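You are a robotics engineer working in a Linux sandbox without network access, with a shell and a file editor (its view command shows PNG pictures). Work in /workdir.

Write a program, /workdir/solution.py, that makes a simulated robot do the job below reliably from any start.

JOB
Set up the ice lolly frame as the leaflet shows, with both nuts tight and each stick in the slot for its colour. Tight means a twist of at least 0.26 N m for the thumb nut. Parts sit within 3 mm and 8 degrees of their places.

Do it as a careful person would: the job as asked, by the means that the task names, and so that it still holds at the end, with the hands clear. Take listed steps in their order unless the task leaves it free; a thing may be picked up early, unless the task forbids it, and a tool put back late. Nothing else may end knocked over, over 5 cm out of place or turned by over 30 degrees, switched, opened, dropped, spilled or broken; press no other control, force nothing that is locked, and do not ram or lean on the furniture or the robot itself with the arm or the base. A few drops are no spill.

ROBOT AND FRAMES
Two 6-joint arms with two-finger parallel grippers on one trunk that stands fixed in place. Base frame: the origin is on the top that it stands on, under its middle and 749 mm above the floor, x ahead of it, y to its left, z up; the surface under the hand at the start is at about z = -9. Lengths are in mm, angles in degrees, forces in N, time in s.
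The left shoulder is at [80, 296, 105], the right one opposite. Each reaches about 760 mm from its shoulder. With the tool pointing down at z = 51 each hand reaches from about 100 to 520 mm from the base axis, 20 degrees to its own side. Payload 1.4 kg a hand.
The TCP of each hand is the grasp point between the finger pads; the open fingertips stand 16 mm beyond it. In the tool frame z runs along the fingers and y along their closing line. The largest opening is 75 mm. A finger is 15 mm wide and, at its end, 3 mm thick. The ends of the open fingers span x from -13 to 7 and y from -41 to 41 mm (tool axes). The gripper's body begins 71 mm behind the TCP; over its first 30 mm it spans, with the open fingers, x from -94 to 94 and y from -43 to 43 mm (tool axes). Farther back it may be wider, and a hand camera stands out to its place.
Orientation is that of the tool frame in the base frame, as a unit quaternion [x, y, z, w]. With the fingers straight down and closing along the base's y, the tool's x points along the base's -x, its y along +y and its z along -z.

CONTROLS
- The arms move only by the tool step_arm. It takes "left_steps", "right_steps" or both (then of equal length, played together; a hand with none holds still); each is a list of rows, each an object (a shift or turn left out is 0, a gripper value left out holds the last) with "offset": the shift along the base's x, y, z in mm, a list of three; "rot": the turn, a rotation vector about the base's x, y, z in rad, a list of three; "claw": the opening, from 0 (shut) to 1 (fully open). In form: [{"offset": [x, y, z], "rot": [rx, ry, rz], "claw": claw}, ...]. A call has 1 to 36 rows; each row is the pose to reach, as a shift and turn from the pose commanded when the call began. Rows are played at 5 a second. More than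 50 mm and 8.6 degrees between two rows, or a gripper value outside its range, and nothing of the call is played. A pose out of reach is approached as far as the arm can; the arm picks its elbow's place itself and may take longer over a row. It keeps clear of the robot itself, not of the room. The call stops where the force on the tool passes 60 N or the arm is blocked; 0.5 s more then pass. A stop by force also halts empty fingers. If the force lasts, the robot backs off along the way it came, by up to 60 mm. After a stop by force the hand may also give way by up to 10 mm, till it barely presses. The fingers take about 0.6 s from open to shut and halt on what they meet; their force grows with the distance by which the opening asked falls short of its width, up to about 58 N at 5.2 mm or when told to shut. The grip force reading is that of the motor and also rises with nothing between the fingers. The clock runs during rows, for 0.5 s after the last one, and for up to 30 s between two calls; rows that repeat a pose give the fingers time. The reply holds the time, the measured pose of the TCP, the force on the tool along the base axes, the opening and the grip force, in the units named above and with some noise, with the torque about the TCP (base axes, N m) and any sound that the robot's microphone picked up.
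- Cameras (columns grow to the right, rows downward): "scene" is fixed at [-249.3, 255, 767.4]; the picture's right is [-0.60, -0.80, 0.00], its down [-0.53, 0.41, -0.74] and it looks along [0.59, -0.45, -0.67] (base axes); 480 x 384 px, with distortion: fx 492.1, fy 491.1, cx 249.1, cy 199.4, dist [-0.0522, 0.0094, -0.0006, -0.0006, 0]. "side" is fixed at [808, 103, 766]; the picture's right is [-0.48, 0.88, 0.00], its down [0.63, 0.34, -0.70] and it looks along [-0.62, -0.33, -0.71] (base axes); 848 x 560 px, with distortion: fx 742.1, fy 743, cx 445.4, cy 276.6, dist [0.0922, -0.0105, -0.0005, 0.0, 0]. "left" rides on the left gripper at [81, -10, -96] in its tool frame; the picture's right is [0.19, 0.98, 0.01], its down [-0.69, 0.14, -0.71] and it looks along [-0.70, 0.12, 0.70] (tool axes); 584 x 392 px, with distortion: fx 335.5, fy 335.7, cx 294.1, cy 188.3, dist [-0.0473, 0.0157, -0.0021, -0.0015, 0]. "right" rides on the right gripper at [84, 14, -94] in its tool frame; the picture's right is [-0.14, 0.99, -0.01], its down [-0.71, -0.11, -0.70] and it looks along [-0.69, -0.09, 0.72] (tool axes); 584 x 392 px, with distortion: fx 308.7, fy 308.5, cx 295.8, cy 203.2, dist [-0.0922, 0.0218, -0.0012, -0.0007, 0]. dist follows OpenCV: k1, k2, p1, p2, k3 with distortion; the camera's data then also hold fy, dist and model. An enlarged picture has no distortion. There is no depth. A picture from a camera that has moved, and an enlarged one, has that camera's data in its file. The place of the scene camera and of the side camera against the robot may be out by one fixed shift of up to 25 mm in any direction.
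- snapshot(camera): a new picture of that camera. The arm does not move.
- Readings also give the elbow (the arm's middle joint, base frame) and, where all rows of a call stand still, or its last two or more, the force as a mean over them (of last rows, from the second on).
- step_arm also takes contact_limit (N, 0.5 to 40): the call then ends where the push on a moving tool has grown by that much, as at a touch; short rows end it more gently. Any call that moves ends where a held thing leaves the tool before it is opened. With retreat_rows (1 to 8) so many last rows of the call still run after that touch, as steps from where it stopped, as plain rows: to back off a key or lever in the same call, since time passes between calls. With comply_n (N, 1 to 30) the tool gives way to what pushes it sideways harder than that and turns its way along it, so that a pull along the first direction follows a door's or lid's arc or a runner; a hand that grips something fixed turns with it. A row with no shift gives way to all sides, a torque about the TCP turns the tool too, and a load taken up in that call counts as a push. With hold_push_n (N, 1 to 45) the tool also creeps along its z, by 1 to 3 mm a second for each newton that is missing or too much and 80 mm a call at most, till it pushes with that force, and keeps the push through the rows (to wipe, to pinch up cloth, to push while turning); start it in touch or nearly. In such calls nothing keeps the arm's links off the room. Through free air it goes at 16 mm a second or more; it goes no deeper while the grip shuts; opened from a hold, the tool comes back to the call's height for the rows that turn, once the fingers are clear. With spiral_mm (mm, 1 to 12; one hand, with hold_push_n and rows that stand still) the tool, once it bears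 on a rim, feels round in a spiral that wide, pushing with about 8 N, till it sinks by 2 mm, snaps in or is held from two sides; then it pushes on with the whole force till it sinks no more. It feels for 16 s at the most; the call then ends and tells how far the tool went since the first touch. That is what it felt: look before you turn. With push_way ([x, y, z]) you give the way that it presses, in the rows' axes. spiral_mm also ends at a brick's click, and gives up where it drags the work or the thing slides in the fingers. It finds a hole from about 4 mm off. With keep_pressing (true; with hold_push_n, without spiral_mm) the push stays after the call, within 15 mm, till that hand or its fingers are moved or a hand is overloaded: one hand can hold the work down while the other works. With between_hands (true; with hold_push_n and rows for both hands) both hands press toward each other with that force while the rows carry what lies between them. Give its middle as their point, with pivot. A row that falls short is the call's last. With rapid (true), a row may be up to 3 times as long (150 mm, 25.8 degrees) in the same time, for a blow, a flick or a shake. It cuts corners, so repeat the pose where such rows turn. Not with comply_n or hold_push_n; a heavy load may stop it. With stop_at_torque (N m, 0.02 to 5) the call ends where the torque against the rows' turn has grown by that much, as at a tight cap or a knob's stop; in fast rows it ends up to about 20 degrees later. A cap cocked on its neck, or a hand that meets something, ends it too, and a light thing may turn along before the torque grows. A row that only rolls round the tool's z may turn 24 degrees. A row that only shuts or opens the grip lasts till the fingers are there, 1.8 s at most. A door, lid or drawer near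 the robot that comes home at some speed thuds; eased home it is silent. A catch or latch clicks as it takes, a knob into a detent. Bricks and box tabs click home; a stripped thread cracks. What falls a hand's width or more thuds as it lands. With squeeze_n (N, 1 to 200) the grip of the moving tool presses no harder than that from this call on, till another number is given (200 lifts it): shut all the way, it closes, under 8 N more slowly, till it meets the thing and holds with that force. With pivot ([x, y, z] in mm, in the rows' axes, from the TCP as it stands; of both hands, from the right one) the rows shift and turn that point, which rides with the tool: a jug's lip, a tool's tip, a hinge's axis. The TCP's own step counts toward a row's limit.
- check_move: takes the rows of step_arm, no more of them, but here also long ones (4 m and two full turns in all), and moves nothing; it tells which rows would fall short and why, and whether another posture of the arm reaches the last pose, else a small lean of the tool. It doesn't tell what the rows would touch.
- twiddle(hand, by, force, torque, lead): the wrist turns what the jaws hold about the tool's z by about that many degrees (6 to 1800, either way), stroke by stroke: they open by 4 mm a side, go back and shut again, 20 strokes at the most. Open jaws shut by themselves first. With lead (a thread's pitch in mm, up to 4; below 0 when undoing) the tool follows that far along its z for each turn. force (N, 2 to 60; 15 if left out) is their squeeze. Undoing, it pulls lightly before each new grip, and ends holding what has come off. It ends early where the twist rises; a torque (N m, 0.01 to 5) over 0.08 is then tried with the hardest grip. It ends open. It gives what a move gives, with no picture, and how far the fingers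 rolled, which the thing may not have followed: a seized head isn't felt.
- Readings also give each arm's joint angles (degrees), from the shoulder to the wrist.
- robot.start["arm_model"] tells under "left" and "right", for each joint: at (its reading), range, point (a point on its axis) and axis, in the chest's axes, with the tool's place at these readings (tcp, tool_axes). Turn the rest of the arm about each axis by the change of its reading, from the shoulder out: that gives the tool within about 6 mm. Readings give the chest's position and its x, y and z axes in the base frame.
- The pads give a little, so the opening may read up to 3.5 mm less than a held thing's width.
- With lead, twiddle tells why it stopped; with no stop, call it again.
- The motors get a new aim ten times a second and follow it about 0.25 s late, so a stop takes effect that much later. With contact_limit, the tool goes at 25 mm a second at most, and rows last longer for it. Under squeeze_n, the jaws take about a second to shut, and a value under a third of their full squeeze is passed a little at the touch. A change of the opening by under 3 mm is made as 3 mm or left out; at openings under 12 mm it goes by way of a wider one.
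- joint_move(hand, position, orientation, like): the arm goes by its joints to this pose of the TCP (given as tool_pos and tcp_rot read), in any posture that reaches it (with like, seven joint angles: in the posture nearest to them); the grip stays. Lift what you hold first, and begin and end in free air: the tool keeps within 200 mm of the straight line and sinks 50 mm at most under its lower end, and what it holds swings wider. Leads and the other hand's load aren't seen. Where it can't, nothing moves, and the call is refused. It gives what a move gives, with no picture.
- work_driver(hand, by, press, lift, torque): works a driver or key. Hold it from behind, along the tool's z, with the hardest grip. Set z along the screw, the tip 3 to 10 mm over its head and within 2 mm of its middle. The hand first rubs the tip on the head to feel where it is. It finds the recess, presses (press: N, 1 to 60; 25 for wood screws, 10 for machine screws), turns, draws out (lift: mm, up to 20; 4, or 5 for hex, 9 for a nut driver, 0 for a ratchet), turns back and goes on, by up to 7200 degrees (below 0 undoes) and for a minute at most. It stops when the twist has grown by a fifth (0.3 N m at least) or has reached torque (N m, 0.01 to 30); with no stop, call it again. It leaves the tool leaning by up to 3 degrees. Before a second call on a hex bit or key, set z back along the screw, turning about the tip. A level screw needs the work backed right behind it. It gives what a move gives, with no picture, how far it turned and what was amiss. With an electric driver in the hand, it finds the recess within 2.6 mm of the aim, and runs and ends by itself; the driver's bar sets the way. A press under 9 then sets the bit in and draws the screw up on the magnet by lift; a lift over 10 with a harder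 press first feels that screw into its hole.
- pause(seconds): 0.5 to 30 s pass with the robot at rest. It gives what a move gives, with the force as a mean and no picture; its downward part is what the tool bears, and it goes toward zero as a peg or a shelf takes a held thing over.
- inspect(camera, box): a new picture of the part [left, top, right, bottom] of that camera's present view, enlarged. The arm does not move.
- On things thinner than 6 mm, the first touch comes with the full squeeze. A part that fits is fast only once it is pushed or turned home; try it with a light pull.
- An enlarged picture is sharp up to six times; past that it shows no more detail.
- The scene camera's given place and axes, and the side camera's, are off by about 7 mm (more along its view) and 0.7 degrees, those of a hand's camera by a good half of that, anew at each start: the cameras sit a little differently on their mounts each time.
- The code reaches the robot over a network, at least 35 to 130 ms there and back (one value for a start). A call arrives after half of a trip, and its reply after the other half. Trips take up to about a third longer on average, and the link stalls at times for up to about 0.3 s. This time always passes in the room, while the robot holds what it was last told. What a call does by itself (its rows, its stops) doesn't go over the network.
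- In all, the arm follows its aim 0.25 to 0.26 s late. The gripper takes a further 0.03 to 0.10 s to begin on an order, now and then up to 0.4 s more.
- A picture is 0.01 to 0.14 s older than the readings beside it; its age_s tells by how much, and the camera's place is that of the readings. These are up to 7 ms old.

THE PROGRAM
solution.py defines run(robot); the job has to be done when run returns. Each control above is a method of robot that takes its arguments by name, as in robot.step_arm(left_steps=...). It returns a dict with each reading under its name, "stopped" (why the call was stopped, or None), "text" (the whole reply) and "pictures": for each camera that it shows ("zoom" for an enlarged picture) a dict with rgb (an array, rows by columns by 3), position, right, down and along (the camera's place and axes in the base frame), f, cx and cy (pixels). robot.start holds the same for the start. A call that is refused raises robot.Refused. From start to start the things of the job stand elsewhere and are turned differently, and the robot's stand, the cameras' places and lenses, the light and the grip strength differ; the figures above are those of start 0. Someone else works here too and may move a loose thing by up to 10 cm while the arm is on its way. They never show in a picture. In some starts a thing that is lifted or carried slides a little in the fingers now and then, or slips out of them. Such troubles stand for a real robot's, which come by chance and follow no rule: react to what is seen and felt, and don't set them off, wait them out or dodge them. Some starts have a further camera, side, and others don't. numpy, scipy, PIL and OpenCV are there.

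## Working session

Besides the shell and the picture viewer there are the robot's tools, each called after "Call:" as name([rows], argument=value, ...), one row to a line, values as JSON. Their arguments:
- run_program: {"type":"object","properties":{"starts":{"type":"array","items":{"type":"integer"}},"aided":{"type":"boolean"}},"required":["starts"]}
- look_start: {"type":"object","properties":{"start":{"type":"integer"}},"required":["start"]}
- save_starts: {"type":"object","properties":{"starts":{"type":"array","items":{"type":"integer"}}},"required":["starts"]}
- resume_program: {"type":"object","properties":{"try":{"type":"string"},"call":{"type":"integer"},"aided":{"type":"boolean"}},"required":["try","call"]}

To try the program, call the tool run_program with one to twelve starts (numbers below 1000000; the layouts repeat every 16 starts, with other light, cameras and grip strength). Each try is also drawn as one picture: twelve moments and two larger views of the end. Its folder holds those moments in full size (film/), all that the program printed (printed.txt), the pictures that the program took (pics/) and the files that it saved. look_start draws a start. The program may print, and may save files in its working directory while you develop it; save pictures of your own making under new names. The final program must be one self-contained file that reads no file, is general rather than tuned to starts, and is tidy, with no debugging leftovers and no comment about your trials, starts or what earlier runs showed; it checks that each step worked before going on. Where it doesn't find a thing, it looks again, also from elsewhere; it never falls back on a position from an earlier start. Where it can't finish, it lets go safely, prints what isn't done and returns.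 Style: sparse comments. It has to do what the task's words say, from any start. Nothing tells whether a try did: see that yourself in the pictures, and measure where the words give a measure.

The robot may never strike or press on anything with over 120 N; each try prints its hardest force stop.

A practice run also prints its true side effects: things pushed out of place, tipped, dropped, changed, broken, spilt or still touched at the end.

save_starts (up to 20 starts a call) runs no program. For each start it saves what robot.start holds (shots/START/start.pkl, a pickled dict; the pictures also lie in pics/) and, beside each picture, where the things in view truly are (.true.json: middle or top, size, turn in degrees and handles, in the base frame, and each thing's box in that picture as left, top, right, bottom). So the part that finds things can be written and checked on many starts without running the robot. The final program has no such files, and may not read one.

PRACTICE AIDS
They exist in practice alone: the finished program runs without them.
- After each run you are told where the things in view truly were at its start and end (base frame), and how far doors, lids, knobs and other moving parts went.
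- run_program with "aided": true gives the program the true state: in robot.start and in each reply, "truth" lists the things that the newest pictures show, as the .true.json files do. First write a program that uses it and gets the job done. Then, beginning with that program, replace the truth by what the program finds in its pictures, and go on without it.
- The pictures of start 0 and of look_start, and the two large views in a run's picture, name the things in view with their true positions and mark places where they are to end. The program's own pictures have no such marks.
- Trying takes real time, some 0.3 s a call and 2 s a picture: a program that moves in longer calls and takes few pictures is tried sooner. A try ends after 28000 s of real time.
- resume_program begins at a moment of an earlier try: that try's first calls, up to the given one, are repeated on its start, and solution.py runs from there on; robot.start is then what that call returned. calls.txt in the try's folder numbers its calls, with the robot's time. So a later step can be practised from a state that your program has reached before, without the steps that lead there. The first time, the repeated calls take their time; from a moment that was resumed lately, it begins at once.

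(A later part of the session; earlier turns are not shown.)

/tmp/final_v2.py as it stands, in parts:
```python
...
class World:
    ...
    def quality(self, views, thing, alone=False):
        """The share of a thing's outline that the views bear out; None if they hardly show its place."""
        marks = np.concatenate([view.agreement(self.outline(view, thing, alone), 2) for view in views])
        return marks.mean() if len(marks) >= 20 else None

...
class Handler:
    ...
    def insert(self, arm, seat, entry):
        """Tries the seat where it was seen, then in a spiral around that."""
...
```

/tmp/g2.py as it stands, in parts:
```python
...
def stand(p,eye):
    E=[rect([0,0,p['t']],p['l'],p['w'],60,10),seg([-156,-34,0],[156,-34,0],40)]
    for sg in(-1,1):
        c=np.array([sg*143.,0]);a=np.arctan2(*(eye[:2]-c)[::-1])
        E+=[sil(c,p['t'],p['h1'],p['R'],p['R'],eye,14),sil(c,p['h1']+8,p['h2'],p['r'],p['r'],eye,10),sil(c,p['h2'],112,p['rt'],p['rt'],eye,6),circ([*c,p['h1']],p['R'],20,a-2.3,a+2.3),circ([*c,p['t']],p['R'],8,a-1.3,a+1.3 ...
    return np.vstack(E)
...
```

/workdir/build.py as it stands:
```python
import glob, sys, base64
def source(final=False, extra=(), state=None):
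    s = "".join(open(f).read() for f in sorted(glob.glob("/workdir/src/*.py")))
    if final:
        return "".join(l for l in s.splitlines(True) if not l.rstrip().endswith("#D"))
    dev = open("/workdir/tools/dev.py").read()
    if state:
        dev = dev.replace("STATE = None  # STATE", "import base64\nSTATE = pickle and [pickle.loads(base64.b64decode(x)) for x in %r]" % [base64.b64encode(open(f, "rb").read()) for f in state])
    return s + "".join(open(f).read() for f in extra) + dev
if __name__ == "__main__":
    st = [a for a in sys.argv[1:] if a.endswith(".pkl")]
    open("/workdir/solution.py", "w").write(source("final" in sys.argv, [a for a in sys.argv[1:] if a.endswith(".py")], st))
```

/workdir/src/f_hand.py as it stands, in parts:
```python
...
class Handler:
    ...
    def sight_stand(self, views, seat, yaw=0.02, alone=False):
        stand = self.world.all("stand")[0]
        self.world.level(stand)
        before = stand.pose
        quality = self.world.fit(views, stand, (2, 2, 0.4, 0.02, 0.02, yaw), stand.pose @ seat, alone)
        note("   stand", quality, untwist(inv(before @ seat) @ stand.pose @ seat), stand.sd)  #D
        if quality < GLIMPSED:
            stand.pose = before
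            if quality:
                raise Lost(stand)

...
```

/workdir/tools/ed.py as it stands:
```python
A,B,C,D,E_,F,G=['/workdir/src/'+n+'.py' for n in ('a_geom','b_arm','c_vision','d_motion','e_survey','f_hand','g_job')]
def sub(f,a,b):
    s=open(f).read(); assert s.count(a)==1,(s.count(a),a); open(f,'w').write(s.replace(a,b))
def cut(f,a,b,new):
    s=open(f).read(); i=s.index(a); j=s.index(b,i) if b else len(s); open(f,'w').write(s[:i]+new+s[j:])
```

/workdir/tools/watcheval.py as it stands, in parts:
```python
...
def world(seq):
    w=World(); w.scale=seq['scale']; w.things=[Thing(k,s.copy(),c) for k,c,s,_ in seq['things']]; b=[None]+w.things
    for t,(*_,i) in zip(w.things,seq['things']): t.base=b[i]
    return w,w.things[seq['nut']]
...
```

View /tmp/a.png

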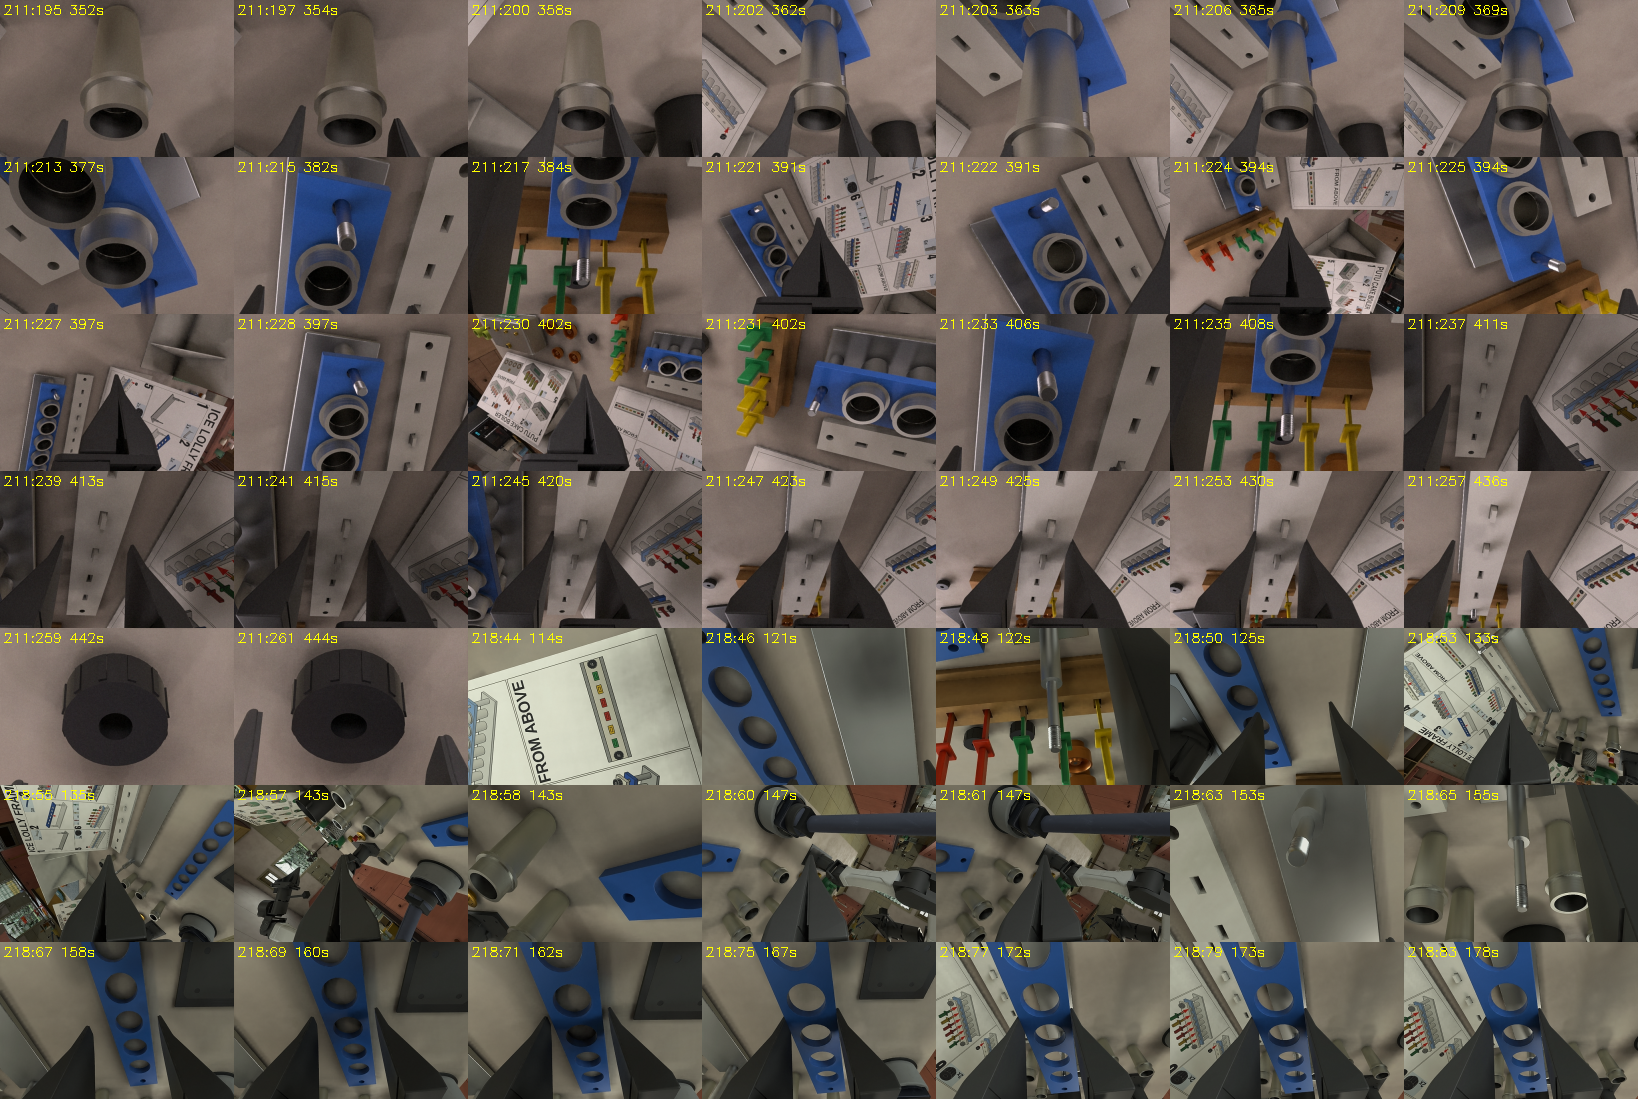

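```bash
cd /workdir && cat > solution.py <<'EOF'
def run(robot):
    def show(tag, r):
        print(tag, r["right_ft_torque"], r["right_ft_force"], r["right_gripper_width"], r["right_joint angles"][-1])
    show("at the call", robot.start)
    for _ in range(4):
        show("at rest", robot.pause(seconds=0.5))
EOF
```

```text
(no output)
```

Call:
resume_program(try="057_start215", call=733)

```text
start 215: the program ran to its end; ended at 1124 s after 4 calls; force stops 0; side effects: lolly nut0 is still touched; picture: runs/058_start215/film.png
truly, at the start (base frame, mm): mould stand middle [356.0, -208.0, 54.0], turned -87.0 degrees; mould rack middle [223.0, -219.0, -1.0], turned -89.0 degrees; slotted cover middle [448.0, -129.0, -1.0], turned -84.0 degrees; lolly mould middle [217.0, 0.0, 34.0], turned -80.0 degrees; red stick middle [260.0, -430.0, 53.0], turned -84.0 degrees; lolly mould middle [292.0, 138.0, 34.0], turned -103.0 degrees; green stick middle [332.0, -422.0, 53.0], turned -84.0 degrees; lolly mould middle [296.0, 6.0, 34.0], turned -90.0 degrees; yellow stick middle [404.0, -414.0, 53.0], turned -84.0 degrees; lolly mould middle [271.0, 64.0, 34.0], turned -81.0 degrees; yellow stick middle [440.0, -411.0, 53.0], turned -84.0 degrees; lolly mould middle [360.0, 4.0, 34.0], turned -80.0 degrees; green stick middle [368.0, -418.0, 53.0], turned -84.0 degrees; lolly mould middle [332.0, 74.0, 34.0], turned -98.0 degrees; red stick middle [296.0, -426.0, 53.0], turned -84.0 degrees; thumb nut middle [270.0, -540.0, 2.0], turned -84.0 degrees
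truly, at the end (base frame, mm): mould stand middle [345.0, -205.0, 54.0], turned -98.0 degrees; mould rack middle [345.0, -204.0, 67.0], turned -98.0 degrees; slotted cover middle [344.0, -204.0, 95.0], turned -98.0 degrees; lolly mould middle [328.0, -315.0, 49.0], turned -102.0 degrees; red stick middle [260.0, -430.0, 53.0], turned -84.0 degrees; lolly mould middle [360.0, -95.0, 49.0], turned -121.0 degrees; green stick middle [332.0, -422.0, 53.0], turned -84.0 degrees; lolly mould middle [336.0, -271.0, 49.0], turned -101.0 degrees; yellow stick middle [404.0, -414.0, 53.0], turned -84.0 degrees; lolly mould middle [341.0, -227.0, 49.0], turned -74.0 degrees; yellow stick middle [440.0, -411.0, 53.0], turned -84.0 degrees; lolly mould middle [349.0, -182.0, 49.0], turned -102.0 degrees; green stick middle [368.0, -418.0, 53.0], turned -84.0 degrees; lolly mould middle [354.0, -139.0, 49.0], turned -95.0 degrees; red stick middle [296.0, -426.0, 53.0], turned -84.0 degrees; thumb nut middle [366.0, -54.0, 109.0], turned 13.0 degrees
at the call [-0.2, 0.06, 0.41] [0.1, 1.7, 27.2] 27.6 -87.9
at rest [-0.13, -0.2, 0.41] [-2.2, 0.4, 25.4] 27.6 -87.8
at rest [-0.19, 0.06, 0.37] [-0.6, 0.4, 26.0] 27.6 -87.7
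at rest [-0.36, 0.11, 0.34] [-0.3, 2.3, 25.2] 27.6 -87.7
at rest [-0.4, 0.11, 0.34] [-0.8, 0.5, 25.2] 27.6 -87.6
```

Call:
resume_program(try="057_start215", call=633)

```text
start 215: the program ran to its end; ended at 1016 s after 4 calls; force stops 0; side effects: lolly nut1 is still touched; picture: runs/059_start215/film.png
truly, at the start (base frame, mm): mould stand middle [356.0, -208.0, 54.0], turned -87.0 degrees; mould rack middle [223.0, -219.0, -1.0], turned -89.0 degrees; slotted cover middle [448.0, -129.0, -1.0], turned -84.0 degrees; lolly mould middle [217.0, 0.0, 34.0], turned -80.0 degrees; red stick middle [260.0, -430.0, 53.0], turned -84.0 degrees; lolly mould middle [292.0, 138.0, 34.0], turned -103.0 degrees; green stick middle [332.0, -422.0, 53.0], turned -84.0 degrees; lolly mould middle [296.0, 6.0, 34.0], turned -90.0 degrees; yellow stick middle [404.0, -414.0, 53.0], turned -84.0 degrees; lolly mould middle [271.0, 64.0, 34.0], turned -81.0 degrees; yellow stick middle [440.0, -411.0, 53.0], turned -84.0 degrees; lolly mould middle [360.0, 4.0, 34.0], turned -80.0 degrees; green stick middle [368.0, -418.0, 53.0], turned -84.0 degrees; lolly mould middle [332.0, 74.0, 34.0], turned -98.0 degrees; red stick middle [296.0, -426.0, 53.0], turned -84.0 degrees; thumb nut middle [270.0, -540.0, 2.0], turned -84.0 degrees
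truly, at the end (base frame, mm): mould stand middle [365.0, -207.0, 54.0], turned -89.0 degrees; mould rack middle [364.0, -207.0, 67.0], turned -89.0 degrees; slotted cover middle [364.0, -207.0, 95.0], turned -89.0 degrees; lolly mould middle [364.0, -318.0, 49.0], turned -93.0 degrees; red stick middle [260.0, -430.0, 53.0], turned -84.0 degrees; lolly mould middle [363.0, -96.0, 49.0], turned -112.0 degrees; green stick middle [332.0, -422.0, 53.0], turned -84.0 degrees; lolly mould middle [365.0, -274.0, 49.0], turned -92.0 degrees; yellow stick middle [404.0, -414.0, 53.0], turned -84.0 degrees; lolly mould middle [364.0, -230.0, 49.0], turned -65.0 degrees; yellow stick middle [440.0, -411.0, 53.0], turned -84.0 degrees; lolly mould middle [365.0, -185.0, 49.0], turned -93.0 degrees; green stick middle [368.0, -418.0, 53.0], turned -84.0 degrees; lolly mould middle [363.0, -141.0, 49.0], turned -86.0 degrees; red stick middle [296.0, -426.0, 53.0], turned -84.0 degrees; thumb nut middle [363.0, -55.0, 109.0], turned 23.0 degrees
at the call [-0.09, -0.1, 0.28] [-1.7, 1.6, 14.5] 27.6 -71.6
at rest [-0.04, -0.03, 0.22] [-1.4, 0.8, 13.2] 27.6 -71.5
at rest [-0.12, -0.15, 0.24] [-2.0, 0.5, 13.5] 27.6 -71.4
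at rest [-0.02, -0.07, 0.21] [-1.7, 1.9, 12.8] 27.6 -71.3
at rest [-0.02, -0.1, 0.2] [-2.1, 0.1, 12.9] 27.6 -71.3
```

```bash
cd /workdir && export OMP_NUM_THREADS=1 && cp /tmp/final_v2.py solution.py && cat exp/turns.py && python3 - <<'EOF'
import sys; sys.path.insert(0,'tools')
from ed import *
sub(F,'''@ stand.pose @ seat), stand.sd)  #D''','''@ stand.pose @ seat), stand.sd, alone and self.world.quality(views, stand))  #D''')
EOF
python3 build.py exp/turns.py
```

```text
# ---- practice only: stop after the nuts
_do1 = Job.do
def _do_turns(self, step):
    _do1(self, step)
    if step is TURNS[-1]:
        del self.todo[1:]
Job.do = _do_turns
```

Call:
run_program(starts=[215,211], aided=true)

```text
start 215: the program ran to its end; ended at 1046 s after 653 calls; force stops 0; side effects: none; picture: runs/060_start215/film.png
truly, at the start (base frame, mm): mould stand middle [356.0, -208.0, 54.0], turned -87.0 degrees; mould rack middle [223.0, -219.0, -1.0], turned -89.0 degrees; slotted cover middle [448.0, -129.0, -1.0], turned -84.0 degrees; lolly mould middle [217.0, 0.0, 34.0], turned -80.0 degrees; red stick middle [260.0, -430.0, 53.0], turned -84.0 degrees; lolly mould middle [292.0, 138.0, 34.0], turned -103.0 degrees; green stick middle [332.0, -422.0, 53.0], turned -84.0 degrees; lolly mould middle [296.0, 6.0, 34.0], turned -90.0 degrees; yellow stick middle [404.0, -414.0, 53.0], turned -84.0 degrees; lolly mould middle [271.0, 64.0, 34.0], turned -81.0 degrees; yellow stick middle [440.0, -411.0, 53.0], turned -84.0 degrees; lolly mould middle [360.0, 4.0, 34.0], turned -80.0 degrees; green stick middle [368.0, -418.0, 53.0], turned -84.0 degrees; lolly mould middle [332.0, 74.0, 34.0], turned -98.0 degrees; red stick middle [296.0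, -426.0, 53.0], turned -84.0 degrees; thumb nut middle [270.0, -540.0, 2.0], turned -84.0 degrees
truly, at the end (base frame, mm): mould stand middle [351.0, -207.0, 54.0], turned -90.0 degrees; mould rack middle [352.0, -207.0, 67.0], turned -90.0 degrees; slotted cover middle [351.0, -207.0, 95.0], turned -90.0 degrees; lolly mould middle [351.0, -318.0, 49.0], turned -76.0 degrees; red stick middle [260.0, -430.0, 53.0], turned -84.0 degrees; lolly mould middle [352.0, -95.0, 49.0], turned -99.0 degrees; green stick middle [332.0, -422.0, 53.0], turned -84.0 degrees; lolly mould middle [351.0, -273.0, 49.0], turned -83.0 degrees; yellow stick middle [404.0, -414.0, 53.0], turned -84.0 degrees; lolly mould middle [351.0, -228.0, 49.0], turned -68.0 degrees; yellow stick middle [440.0, -411.0, 53.0], turned -84.0 degrees; lolly mould middle [352.0, -184.0, 49.0], turned -91.0 degrees; green stick middle [368.0, -418.0, 53.0], turned -84.0 degrees; lolly mould middle [352.0, -140.0, 49.0], turned -105.0 degrees; red stick middle [296.0, -426.0, 53.0], turned -84.0 degrees; thumb nut middle [352.0, -56.0, 109.0], turned 40.0 degrees
The frame is set up.

start 211: the program ran to its end; ended at 1317 s after 766 calls; force stops 0; side effects: none; picture: runs/060_start211/film.png
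truly, at the start (base frame, mm): mould stand middle [353.0, 108.0, 48.0], turned -106.0 degrees; mould rack middle [227.0, 152.0, -2.0], turned -110.0 degrees; slotted cover middle [446.0, 101.0, -2.0], turned -102.0 degrees; lolly mould middle [246.0, 366.0, 30.0], turned -114.0 degrees; red stick middle [194.0, -61.0, 46.0], turned -104.0 degrees; lolly mould middle [163.0, 368.0, 30.0], turned -127.0 degrees; green stick middle [257.0, -77.0, 46.0], turned -104.0 degrees; lolly mould middle [499.0, 304.0, 30.0], turned -112.0 degrees; yellow stick middle [320.0, -92.0, 46.0], turned -104.0 degrees; lolly mould middle [353.0, 335.0, 30.0], turned -74.0 degrees; yellow stick middle [351.0, -100.0, 46.0], turned -104.0 degrees; lolly mould middle [425.0, 300.0, 30.0], turned -117.0 degrees; green stick middle [288.0, -85.0, 46.0], turned -104.0 degrees; lolly mould middle [414.0, 388.0, 30.0], turned -83.0 degrees; red stick middle [226.0, -69.0, 46.0], turned -104.0 degrees; thumb nut middle [94.0, -75.0, 1.0], turned -116.0 degrees
truly, at the end (base frame, mm): mould stand middle [353.0, 108.0, 48.0], turned -106.0 degrees; mould rack middle [353.0, 108.0, 59.0], turned -106.0 degrees; slotted cover middle [352.0, 109.0, 84.0], turned -106.0 degrees; lolly mould middle [380.0, 204.0, 43.0], turned 134.0 degrees; red stick middle [194.0, -61.0, 46.0], turned -104.0 degrees; lolly mould middle [369.0, 167.0, 43.0], turned -87.0 degrees; green stick middle [257.0, -77.0, 46.0], turned -104.0 degrees; lolly mould middle [358.0, 128.0, 43.0], turned -120.0 degrees; yellow stick middle [320.0, -92.0, 46.0], turned -104.0 degrees; lolly mould middle [325.0, 13.0, 43.0], turned -84.0 degrees; yellow stick middle [351.0, -100.0, 46.0], turned -104.0 degrees; lolly mould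 middle [337.0, 51.0, 43.0], turned -134.0 degrees; green stick middle [288.0, -85.0, 46.0], turned -104.0 degrees; lolly mould middle [347.0, 90.0, 43.0], turned -112.0 degrees; red stick middle [226.0, -69.0, 46.0], turned -104.0 degrees; thumb nut middle [390.0, 239.0, 97.0], turned -158.0 degrees
The frame is set up.
```

```bash
cd /workdir && cp /tmp/final_v2.py solution.py && cmp solution.py runs/057_start210/solution.py && echo IDENTICAL; wc solution.py; grep -E "reached|TROUBLE| stand " runs/060_*/notes.txt | head -60; ls runs | tail -20
```

```text
IDENTICAL
  2030  12747 105878 solution.py
runs/060_start211/notes.txt:25 large stand 0.69 [ 356.18  109.44   -0.01    0.01    0.02 -105.82]
runs/060_start211/notes.txt:25 large stand 0.71 [ 356.57  109.63   -0.02    0.01    0.02 -105.77]
runs/060_start211/notes.txt:46   at stand [ 356.4   108.95   -0.02    0.01    0.02 -105.91]
runs/060_start211/notes.txt:56    stand 0.84 [-0.19  0.02  0.22 -0.01  0.01  0.06] [0.08 0.03 0.12 0.02 0.02 0.01] 0.84
runs/060_start211/notes.txt:78       TRUE mould rack [352.0, 108.0, 59.0] -106.00 tilt 0 [54.0, 64.0] off [-3.8 -1.2 -5.9] stand [([353.0, 108.0, 48.0], -106.0)]
runs/060_start211/notes.txt:88 TROUBLE Lost the mould is not where it should be
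runs/060_start211/notes.txt:107       TRUE lolly mould [425.0, 300.0, 30.0] -117.00 tilt 0 [-7.0, 66.0] off [ 96.4 288.7 -17.8] stand [([353.0, 108.0, 48.0], -106.0)]
runs/060_start211/notes.txt:121       TRUE lolly mould [221.0, 349.0, 9.0] -94.00 tilt 84 [-12.0, 30.0] off [-2.5 -2.  -8.3] stand [([353.0, 108.0, 48.0], -106.0)]
runs/060_start211/notes.txt:134    stand 0.68 [ 0.28  1.2  -0.23 -0.    0.    0.  ] [0.14 0.19 0.28 0.02 0.02 0.02] False
runs/060_start211/notes.txt:144       TRUE lolly mould [325.0, 12.0, 43.0] -84.00 tilt 0 [7.0, 80.0] off [-3.8 -1.2 -7.3] stand [([353.0, 108.0, 48.0], -106.0)]
runs/060_start211/notes.txt:157    stand 0.81 [-0.06 -0.08 -0.13 -0.01  0.    0.01] [0.11 0.15 0.18 0.02 0.02 0.02] False
runs/060_start211/notes.txt:167       TRUE lolly mould [337.0, 51.0, 43.0] -134.00 tilt 0 [7.0, 80.0] off [-3.  -0.7 -7.5] stand [([353.0, 108.0, 48.0], -106.0)]
runs/060_start211/notes.txt:179    stand 0.89 [-0.24 -0.26  0.75 -0.01 -0.   -0.  ] [0.11 0.12 0.14 0.02 0.02 0.02] False
runs/060_start211/notes.txt:189       TRUE lolly mould [347.0, 89.0, 43.0] -112.00 tilt 0 [7.0, 80.0] off [-3.  -1.1 -7.1] stand [([353.0, 108.0, 48.0], -106.0)]
runs/060_start211/notes.txt:200 TROUBLE Lost the mould is not where it should be
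runs/060_start211/notes.txt:220       TRUE lolly mould [347.0, 89.0, 43.0] -112.00 tilt 0 [7.0, 80.0] off [-15.4 -39.7  -7. ] stand [([353.0, 108.0, 48.0], -106.0)]
runs/060_start211/notes.txt:230       TRUE lolly mould [221.0, 350.0, 9.0] -92.00 tilt 84 [-12.0, 30.0] off [-109.8 -133.4  -31.9] stand [([353.0, 108.0, 48.0], -106.0)]
runs/060_start211/notes.txt:240       TRUE lolly mould [284.0, 313.0, 9.0] -61.00 tilt 84 [-18.0, 35.0] off [-4.4 -1.8 -7.1] stand [([353.0, 108.0, 48.0], -106.0)]
runs/060_start211/notes.txt:253    stand 0.91 [-0.09 -1.11  0.09 -0.01 -0.    0.01] [0.12 0.17 0.14 0.02 0.02 0.02] False
runs/060_start211/notes.txt:263       TRUE lolly mould [357.0, 128.0, 43.0] -120.00 tilt 0 [7.0, 80.0] off [-3.5 -0.2 -7.4] stand [([353.0, 108.0, 48.0], -106.0)]
runs/060_start211/notes.txt:275    stand 0.80 [-0.79 -1.15  0.08  0.   -0.   -0.  ] [0.63 0.17 0.25 0.02 0.02 0.02] False
runs/060_start211/notes.txt:285       TRUE lolly mould [370.0, 167.0, 43.0] -87.00 tilt 0 [7.0, 80.0] off [-3.2  0.4 -7.5] stand [([353.0, 108.0, 48.0], -106.0)]
runs/060_start211/notes.txt:311    stand 0.94 [ 1.55  0.72  0.15  0.   -0.   -0.  ] [0.57 0.2  0.35 0.02 0.02 0.02] False
runs/060_start211/notes.txt:321       TRUE lolly mould [380.0, 204.0, 43.0] 134.00 tilt 0 [7.0, 80.0] off [-3.9 -1.  -7.2] stand [([353.0, 108.0, 48.0], -106.0)]
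runs/060_start211/notes.txt:325    stand 0.81 [ 0.23 -0.35 -0.13 -0.   -0.    0.  ] [0.23 0.06 0.24 0.02 0.02 0.02] 0.80
runs/060_start211/notes.txt:348       TRUE slotted cover [353.0, 109.0, 85.0] -106.00 tilt 0 [80.0, 89.0] off [ -3.7  -1.1 -10.6] stand [([353.0, 108.0, 48.0], -106.0)]
runs/060_start211/notes.txt:360    stand 0.76 [ 0.41 -0.04 -0.09  0.   -0.   -0.  ] [0.13 0.06 0.17 0.02 0.02 0.02] False
runs/060_start211/notes.txt:375       TRUE thumb nut [390.0, 239.0, 105.0] 128.00 tilt 0 [97.0, 112.0] off [-3.  -1.2 -8. ] stand [([353.0, 108.0, 48.0], -106.0)]
runs/060_start211/notes.txt:389    stand 0.82 [0.66 0.07 0.45 0.01 0.01 0.01] [0.12 0.09 0.12 0.02 0.02 0.02] False
runs/060_start211/notes.txt:404       TRUE thumb nut [390.0, 239.0, 105.0] 128.00 tilt 0 [97.0, 112.0] off [ 71.7 260.7  -8.2] stand [([353.0, 108.0, 48.0], -106.0)]
runs/060_start211/notes.txt:406       TRUE slotted cover [353.0, 109.0, 85.0] -106.00 tilt 0 [80.0, 89.0] off [ -4.1  -1.  -10.4] stand [([353.0, 108.0, 48.0], -106.0)]
runs/060_start211/notes.txt:409       TRUE slotted cover [353.0, 109.0, 85.0] -106.00 tilt 0 [80.0, 89.0] off [ -3.5  -0.3 -10.4] stand [([353.0, 108.0, 48.0], -106.0)]
runs/060_start211/notes.txt:415       TRUE slotted cover [353.0, 109.0, 85.0] -106.00 tilt 0 [80.0, 89.0] off [ -3.3  -0.5 -10.4] stand [([353.0, 108.0, 48.0], -106.0)]
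runs/060_start211/notes.txt:421       TRUE slotted cover [353.0, 109.0, 85.0] -106.00 tilt 0 [80.0, 89.0] off [ -3.6  -0.8 -10.4] stand [([353.0, 108.0, 48.0], -106.0)]
runs/060_start211/notes.txt:427       TRUE slotted cover [353.0, 109.0, 85.0] -106.00 tilt 0 [80.0, 89.0] off [ -3.7  -0.9 -10.4] stand [([353.0, 108.0, 48.0], -106.0)]
runs/060_start211/notes.txt:433       TRUE slotted cover [353.0, 109.0, 85.0] -106.00 tilt 0 [80.0, 89.0] off [ -3.8  -0.9 -10.4] stand [([353.0, 108.0, 48.0], -106.0)]
runs/060_start211/notes.txt:439       TRUE slotted cover [353.0, 109.0, 85.0] -106.00 tilt 0 [80.0, 89.0] off [ -3.8  -1.  -10.4] stand [([353.0, 108.0, 48.0], -106.0)]
runs/060_start211/notes.txt:445       TRUE slotted cover [353.0, 109.0, 85.0] -106.00 tilt 0 [80.0, 89.0] off [ -3.8  -0.9 -10.4] stand [([353.0, 108.0, 48.0], -106.0)]
runs/060_start211/notes.txt:451       TRUE slotted cover [353.0, 109.0, 85.0] -106.00 tilt 0 [80.0, 89.0] off [ -3.8  -1.1 -10.4] stand [([353.0, 108.0, 48.0], -106.0)]
runs/060_start211/notes.txt:457       TRUE slotted cover [353.0, 109.0, 85.0] -106.00 tilt 0 [80.0, 89.0] off [ -3.6  -1.  -10.4] stand [([353.0, 108.0, 48.0], -106.0)]
runs/060_start211/notes.txt:463       TRUE slotted cover [353.0, 109.0, 85.0] -106.00 tilt 0 [80.0, 89.0] off [ -3.7  -0.8 -10.4] stand [([353.0, 108.0, 48.0], -106.0)]
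runs/060_start211/notes.txt:469       TRUE slotted cover [353.0, 109.0, 85.0] -106.00 tilt 0 [80.0, 89.0] off [ -3.9  -0.9 -10.4] stand [([353.0, 108.0, 48.0], -106.0)]
runs/060_start211/notes.txt:487       TRUE slotted cover [353.0, 109.0, 85.0] -106.00 tilt 0 [80.0, 89.0] off [ -3.8  -0.9 -10.4] stand [([353.0, 108.0, 48.0], -106.0)]
runs/060_start211/notes.txt:490       TRUE slotted cover [353.0, 109.0, 85.0] -106.00 tilt 0 [80.0, 89.0] off [ -3.4   0.1 -10.4] stand [([353.0, 108.0, 48.0], -106.0)]
runs/060_start211/notes.txt:496       TRUE slotted cover [353.0, 109.0, 85.0] -106.00 tilt 0 [80.0, 89.0] off [ -3.5  -0.9 -10.4] stand [([353.0, 108.0, 48.0], -106.0)]
runs/060_start211/notes.txt:502       TRUE slotted cover [353.0, 109.0, 85.0] -106.00 tilt 0 [80.0, 89.0] off [ -3.3  -0.4 -10.4] stand [([353.0, 108.0, 48.0], -106.0)]
runs/060_start211/notes.txt:508       TRUE slotted cover [353.0, 109.0, 85.0] -106.00 tilt 0 [80.0, 89.0] off [ -3.3  -1.  -10.4] stand [([353.0, 108.0, 48.0], -106.0)]
runs/060_start211/notes.txt:514       TRUE slotted cover [353.0, 109.0, 85.0] -106.00 tilt 0 [80.0, 89.0] off [ -3.6  -1.2 -10.4] stand [([353.0, 108.0, 48.0], -106.0)]
runs/060_start211/notes.txt:520       TRUE slotted cover [353.0, 109.0, 85.0] -106.00 tilt 0 [80.0, 89.0] off [ -3.5  -0.7 -10.4] stand [([353.0, 108.0, 48.0], -106.0)]
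runs/060_start211/notes.txt:526       TRUE slotted cover [353.0, 109.0, 85.0] -106.00 tilt 0 [80.0, 89.0] off [ -3.4  -1.  -10.4] stand [([353.0, 108.0, 48.0], -106.0)]
runs/060_start211/notes.txt:532       TRUE slotted cover [353.0, 109.0, 85.0] -106.00 tilt 0 [80.0, 89.0] off [ -3.5  -0.6 -10.4] stand [([353.0, 108.0, 48.0], -106.0)]
runs/060_start211/notes.txt:538       TRUE slotted cover [353.0, 109.0, 85.0] -106.00 tilt 0 [80.0, 89.0] off [ -3.4  -0.8 -10.4] stand [([353.0, 108.0, 48.0], -106.0)]
runs/060_start211/notes.txt:556       TRUE slotted cover [353.0, 109.0, 85.0] -106.00 tilt 0 [80.0, 89.0] off [ -3.6  -1.2 -10.4] stand [([353.0, 108.0, 48.0], -106.0)]
runs/060_start211/notes.txt:574       TRUE slotted cover [353.0, 109.0, 85.0] -106.00 tilt 0 [80.0, 89.0] off [ -3.5  -1.  -10.4] stand [([353.0, 108.0, 48.0], -106.0)]
runs/060_start211/notes.txt:592       TRUE slotted cover [353.0, 109.0, 85.0] -106.00 tilt 0 [80.0, 89.0] off [ -3.6  -1.  -10.4] stand [([353.0, 108.0, 48.0], -106.0)]
runs/060_start211/notes.txt:617    reached 0.21 None
runs/060_start211/notes.txt:622       TRUE slotted cover [353.0, 109.0, 85.0] -106.00 tilt 0 [79.0, 91.0] off [ -3.6  -0.8 -10.4] stand [([353.0, 108.0, 48.0], -106.0)]
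runs/060_start211/notes.txt:625       TRUE slotted cover [353.0, 109.0, 85.0] -106.00 tilt 0 [79.0, 91.0] off [ -3.6  -0.5 -10.4] stand [([353.0, 108.0, 48.0], -106.0)]
runs/060_start211/notes.txt:642       TRUE slotted cover [352.0, 109.0, 85.0] -106.00 tilt 0 [79.0, 91.0] off [ -4.6  -0.8 -10.4] stand [([353.0, 108.0, 48.0], -106.0)]
runs/060_start211/notes.txt:659       TRUE slotted cover [352.0, 109.0, 85.0] -106.00 tilt 0 [80.0, 90.0] off [ -3.7  -0.4 -10.4] stand [([353.0, 108.0, 48.0], -106.0)]
056_start310
056_start319
056_start323
056_start330
056_start353
056_start57
057_start210
057_start211
057_start212
057_start213
057_start214
057_start215
057_start216
057_start217
057_start218
057_start219
058_start215
059_start215
060_start211
060_start215
```

```bash
cd /workdir; wc -l src/*
```

```text
   291 src/a_geom.py
   211 src/b_arm.py
   444 src/c_vision.py
   137 src/d_motion.py
   289 src/e_survey.py
   463 src/f_hand.py
   241 src/g_job.py
  2076 total
```

```bash
cd /workdir; grep -nE "truth|open\(|pickle|#D|imwrite|\.save\(" solution.py | head; python3 -m py_compile solution.py && echo compiled; grep -E "reached" runs/060_*/notes.txt
```

```text
1279:            places, weights = places[near & self.in_the_open(places + (-30, 0, 5))], 1.0
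1332:    def in_the_open(self, points):
1339:        return self.in_the_open(middle[None])[0] and all(norm(other - middle) > 14 for other in others)
compiled
runs/060_start211/notes.txt:617    reached 0.21 None
runs/060_start211/notes.txt:725    reached 0.58 None
runs/060_start211/notes.txt:749    reached 0.54 None
runs/060_start215/notes.txt:482    reached 0.19 None
runs/060_start215/notes.txt:610    reached 0.53 None
runs/060_start215/notes.txt:637    reached 0.46 stand
```

Call:
run_program(starts=[220,221,222])

```text
start 220: the simulator could not run this start; take another

start 221: the simulator could not run this start; take another

start 222: the simulator could not run this start; take another
```

```bash
cd /workdir; ls runs | tail -5; df -h /workdir /tmp | cat; free -m; ps aux --sort=-%mem | head -8
```

```text
057_start219
058_start215
059_start215
060_start211
060_start215
Filesystem      Size  Used Avail Use% Mounted on
/dev/vda        252G   16G   66G  19% /
/dev/vda        252G   16G   66G  19% /
               total        used        free      shared  buff/cache   available
Mem:            3984         355        3602          13         262        3629
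Swap:              0           0           0
USER       PID %CPU %MEM    VSZ   RSS TTY      STAT START   TIME COMMAND
root         1  0.4  0.3  67748 15056 ?        S<Ll Jan04   9:04 /process_api --firecracker-init --addr 0.0.0.0:2024 --max-ws-buffer-size 32768 --block-local-connections --log-vsock-port 5002 --control-vsock-port 5001 --listen-vsock-port 2024 --tcp-readiness-only --auth-required
agent    20325  0.0  0.1   7112  4220 ?        R    05:30   0:00 ps aux --sort=-%mem
agent      448  0.0  0.0   6196  3648 ?        Ss   Jan04   0:01 bash /dev/fd/3
agent    20316  0.0  0.0   6196  3408 ?        S    05:30   0:00 bash /dev/fd/3
agent    20326  0.0  0.0   7696  3268 ?        S    05:30   0:00 head -8
agent    20317  0.0  0.0   5936  2920 ?        S    05:30   0:00 bash /dev/fd/3
```

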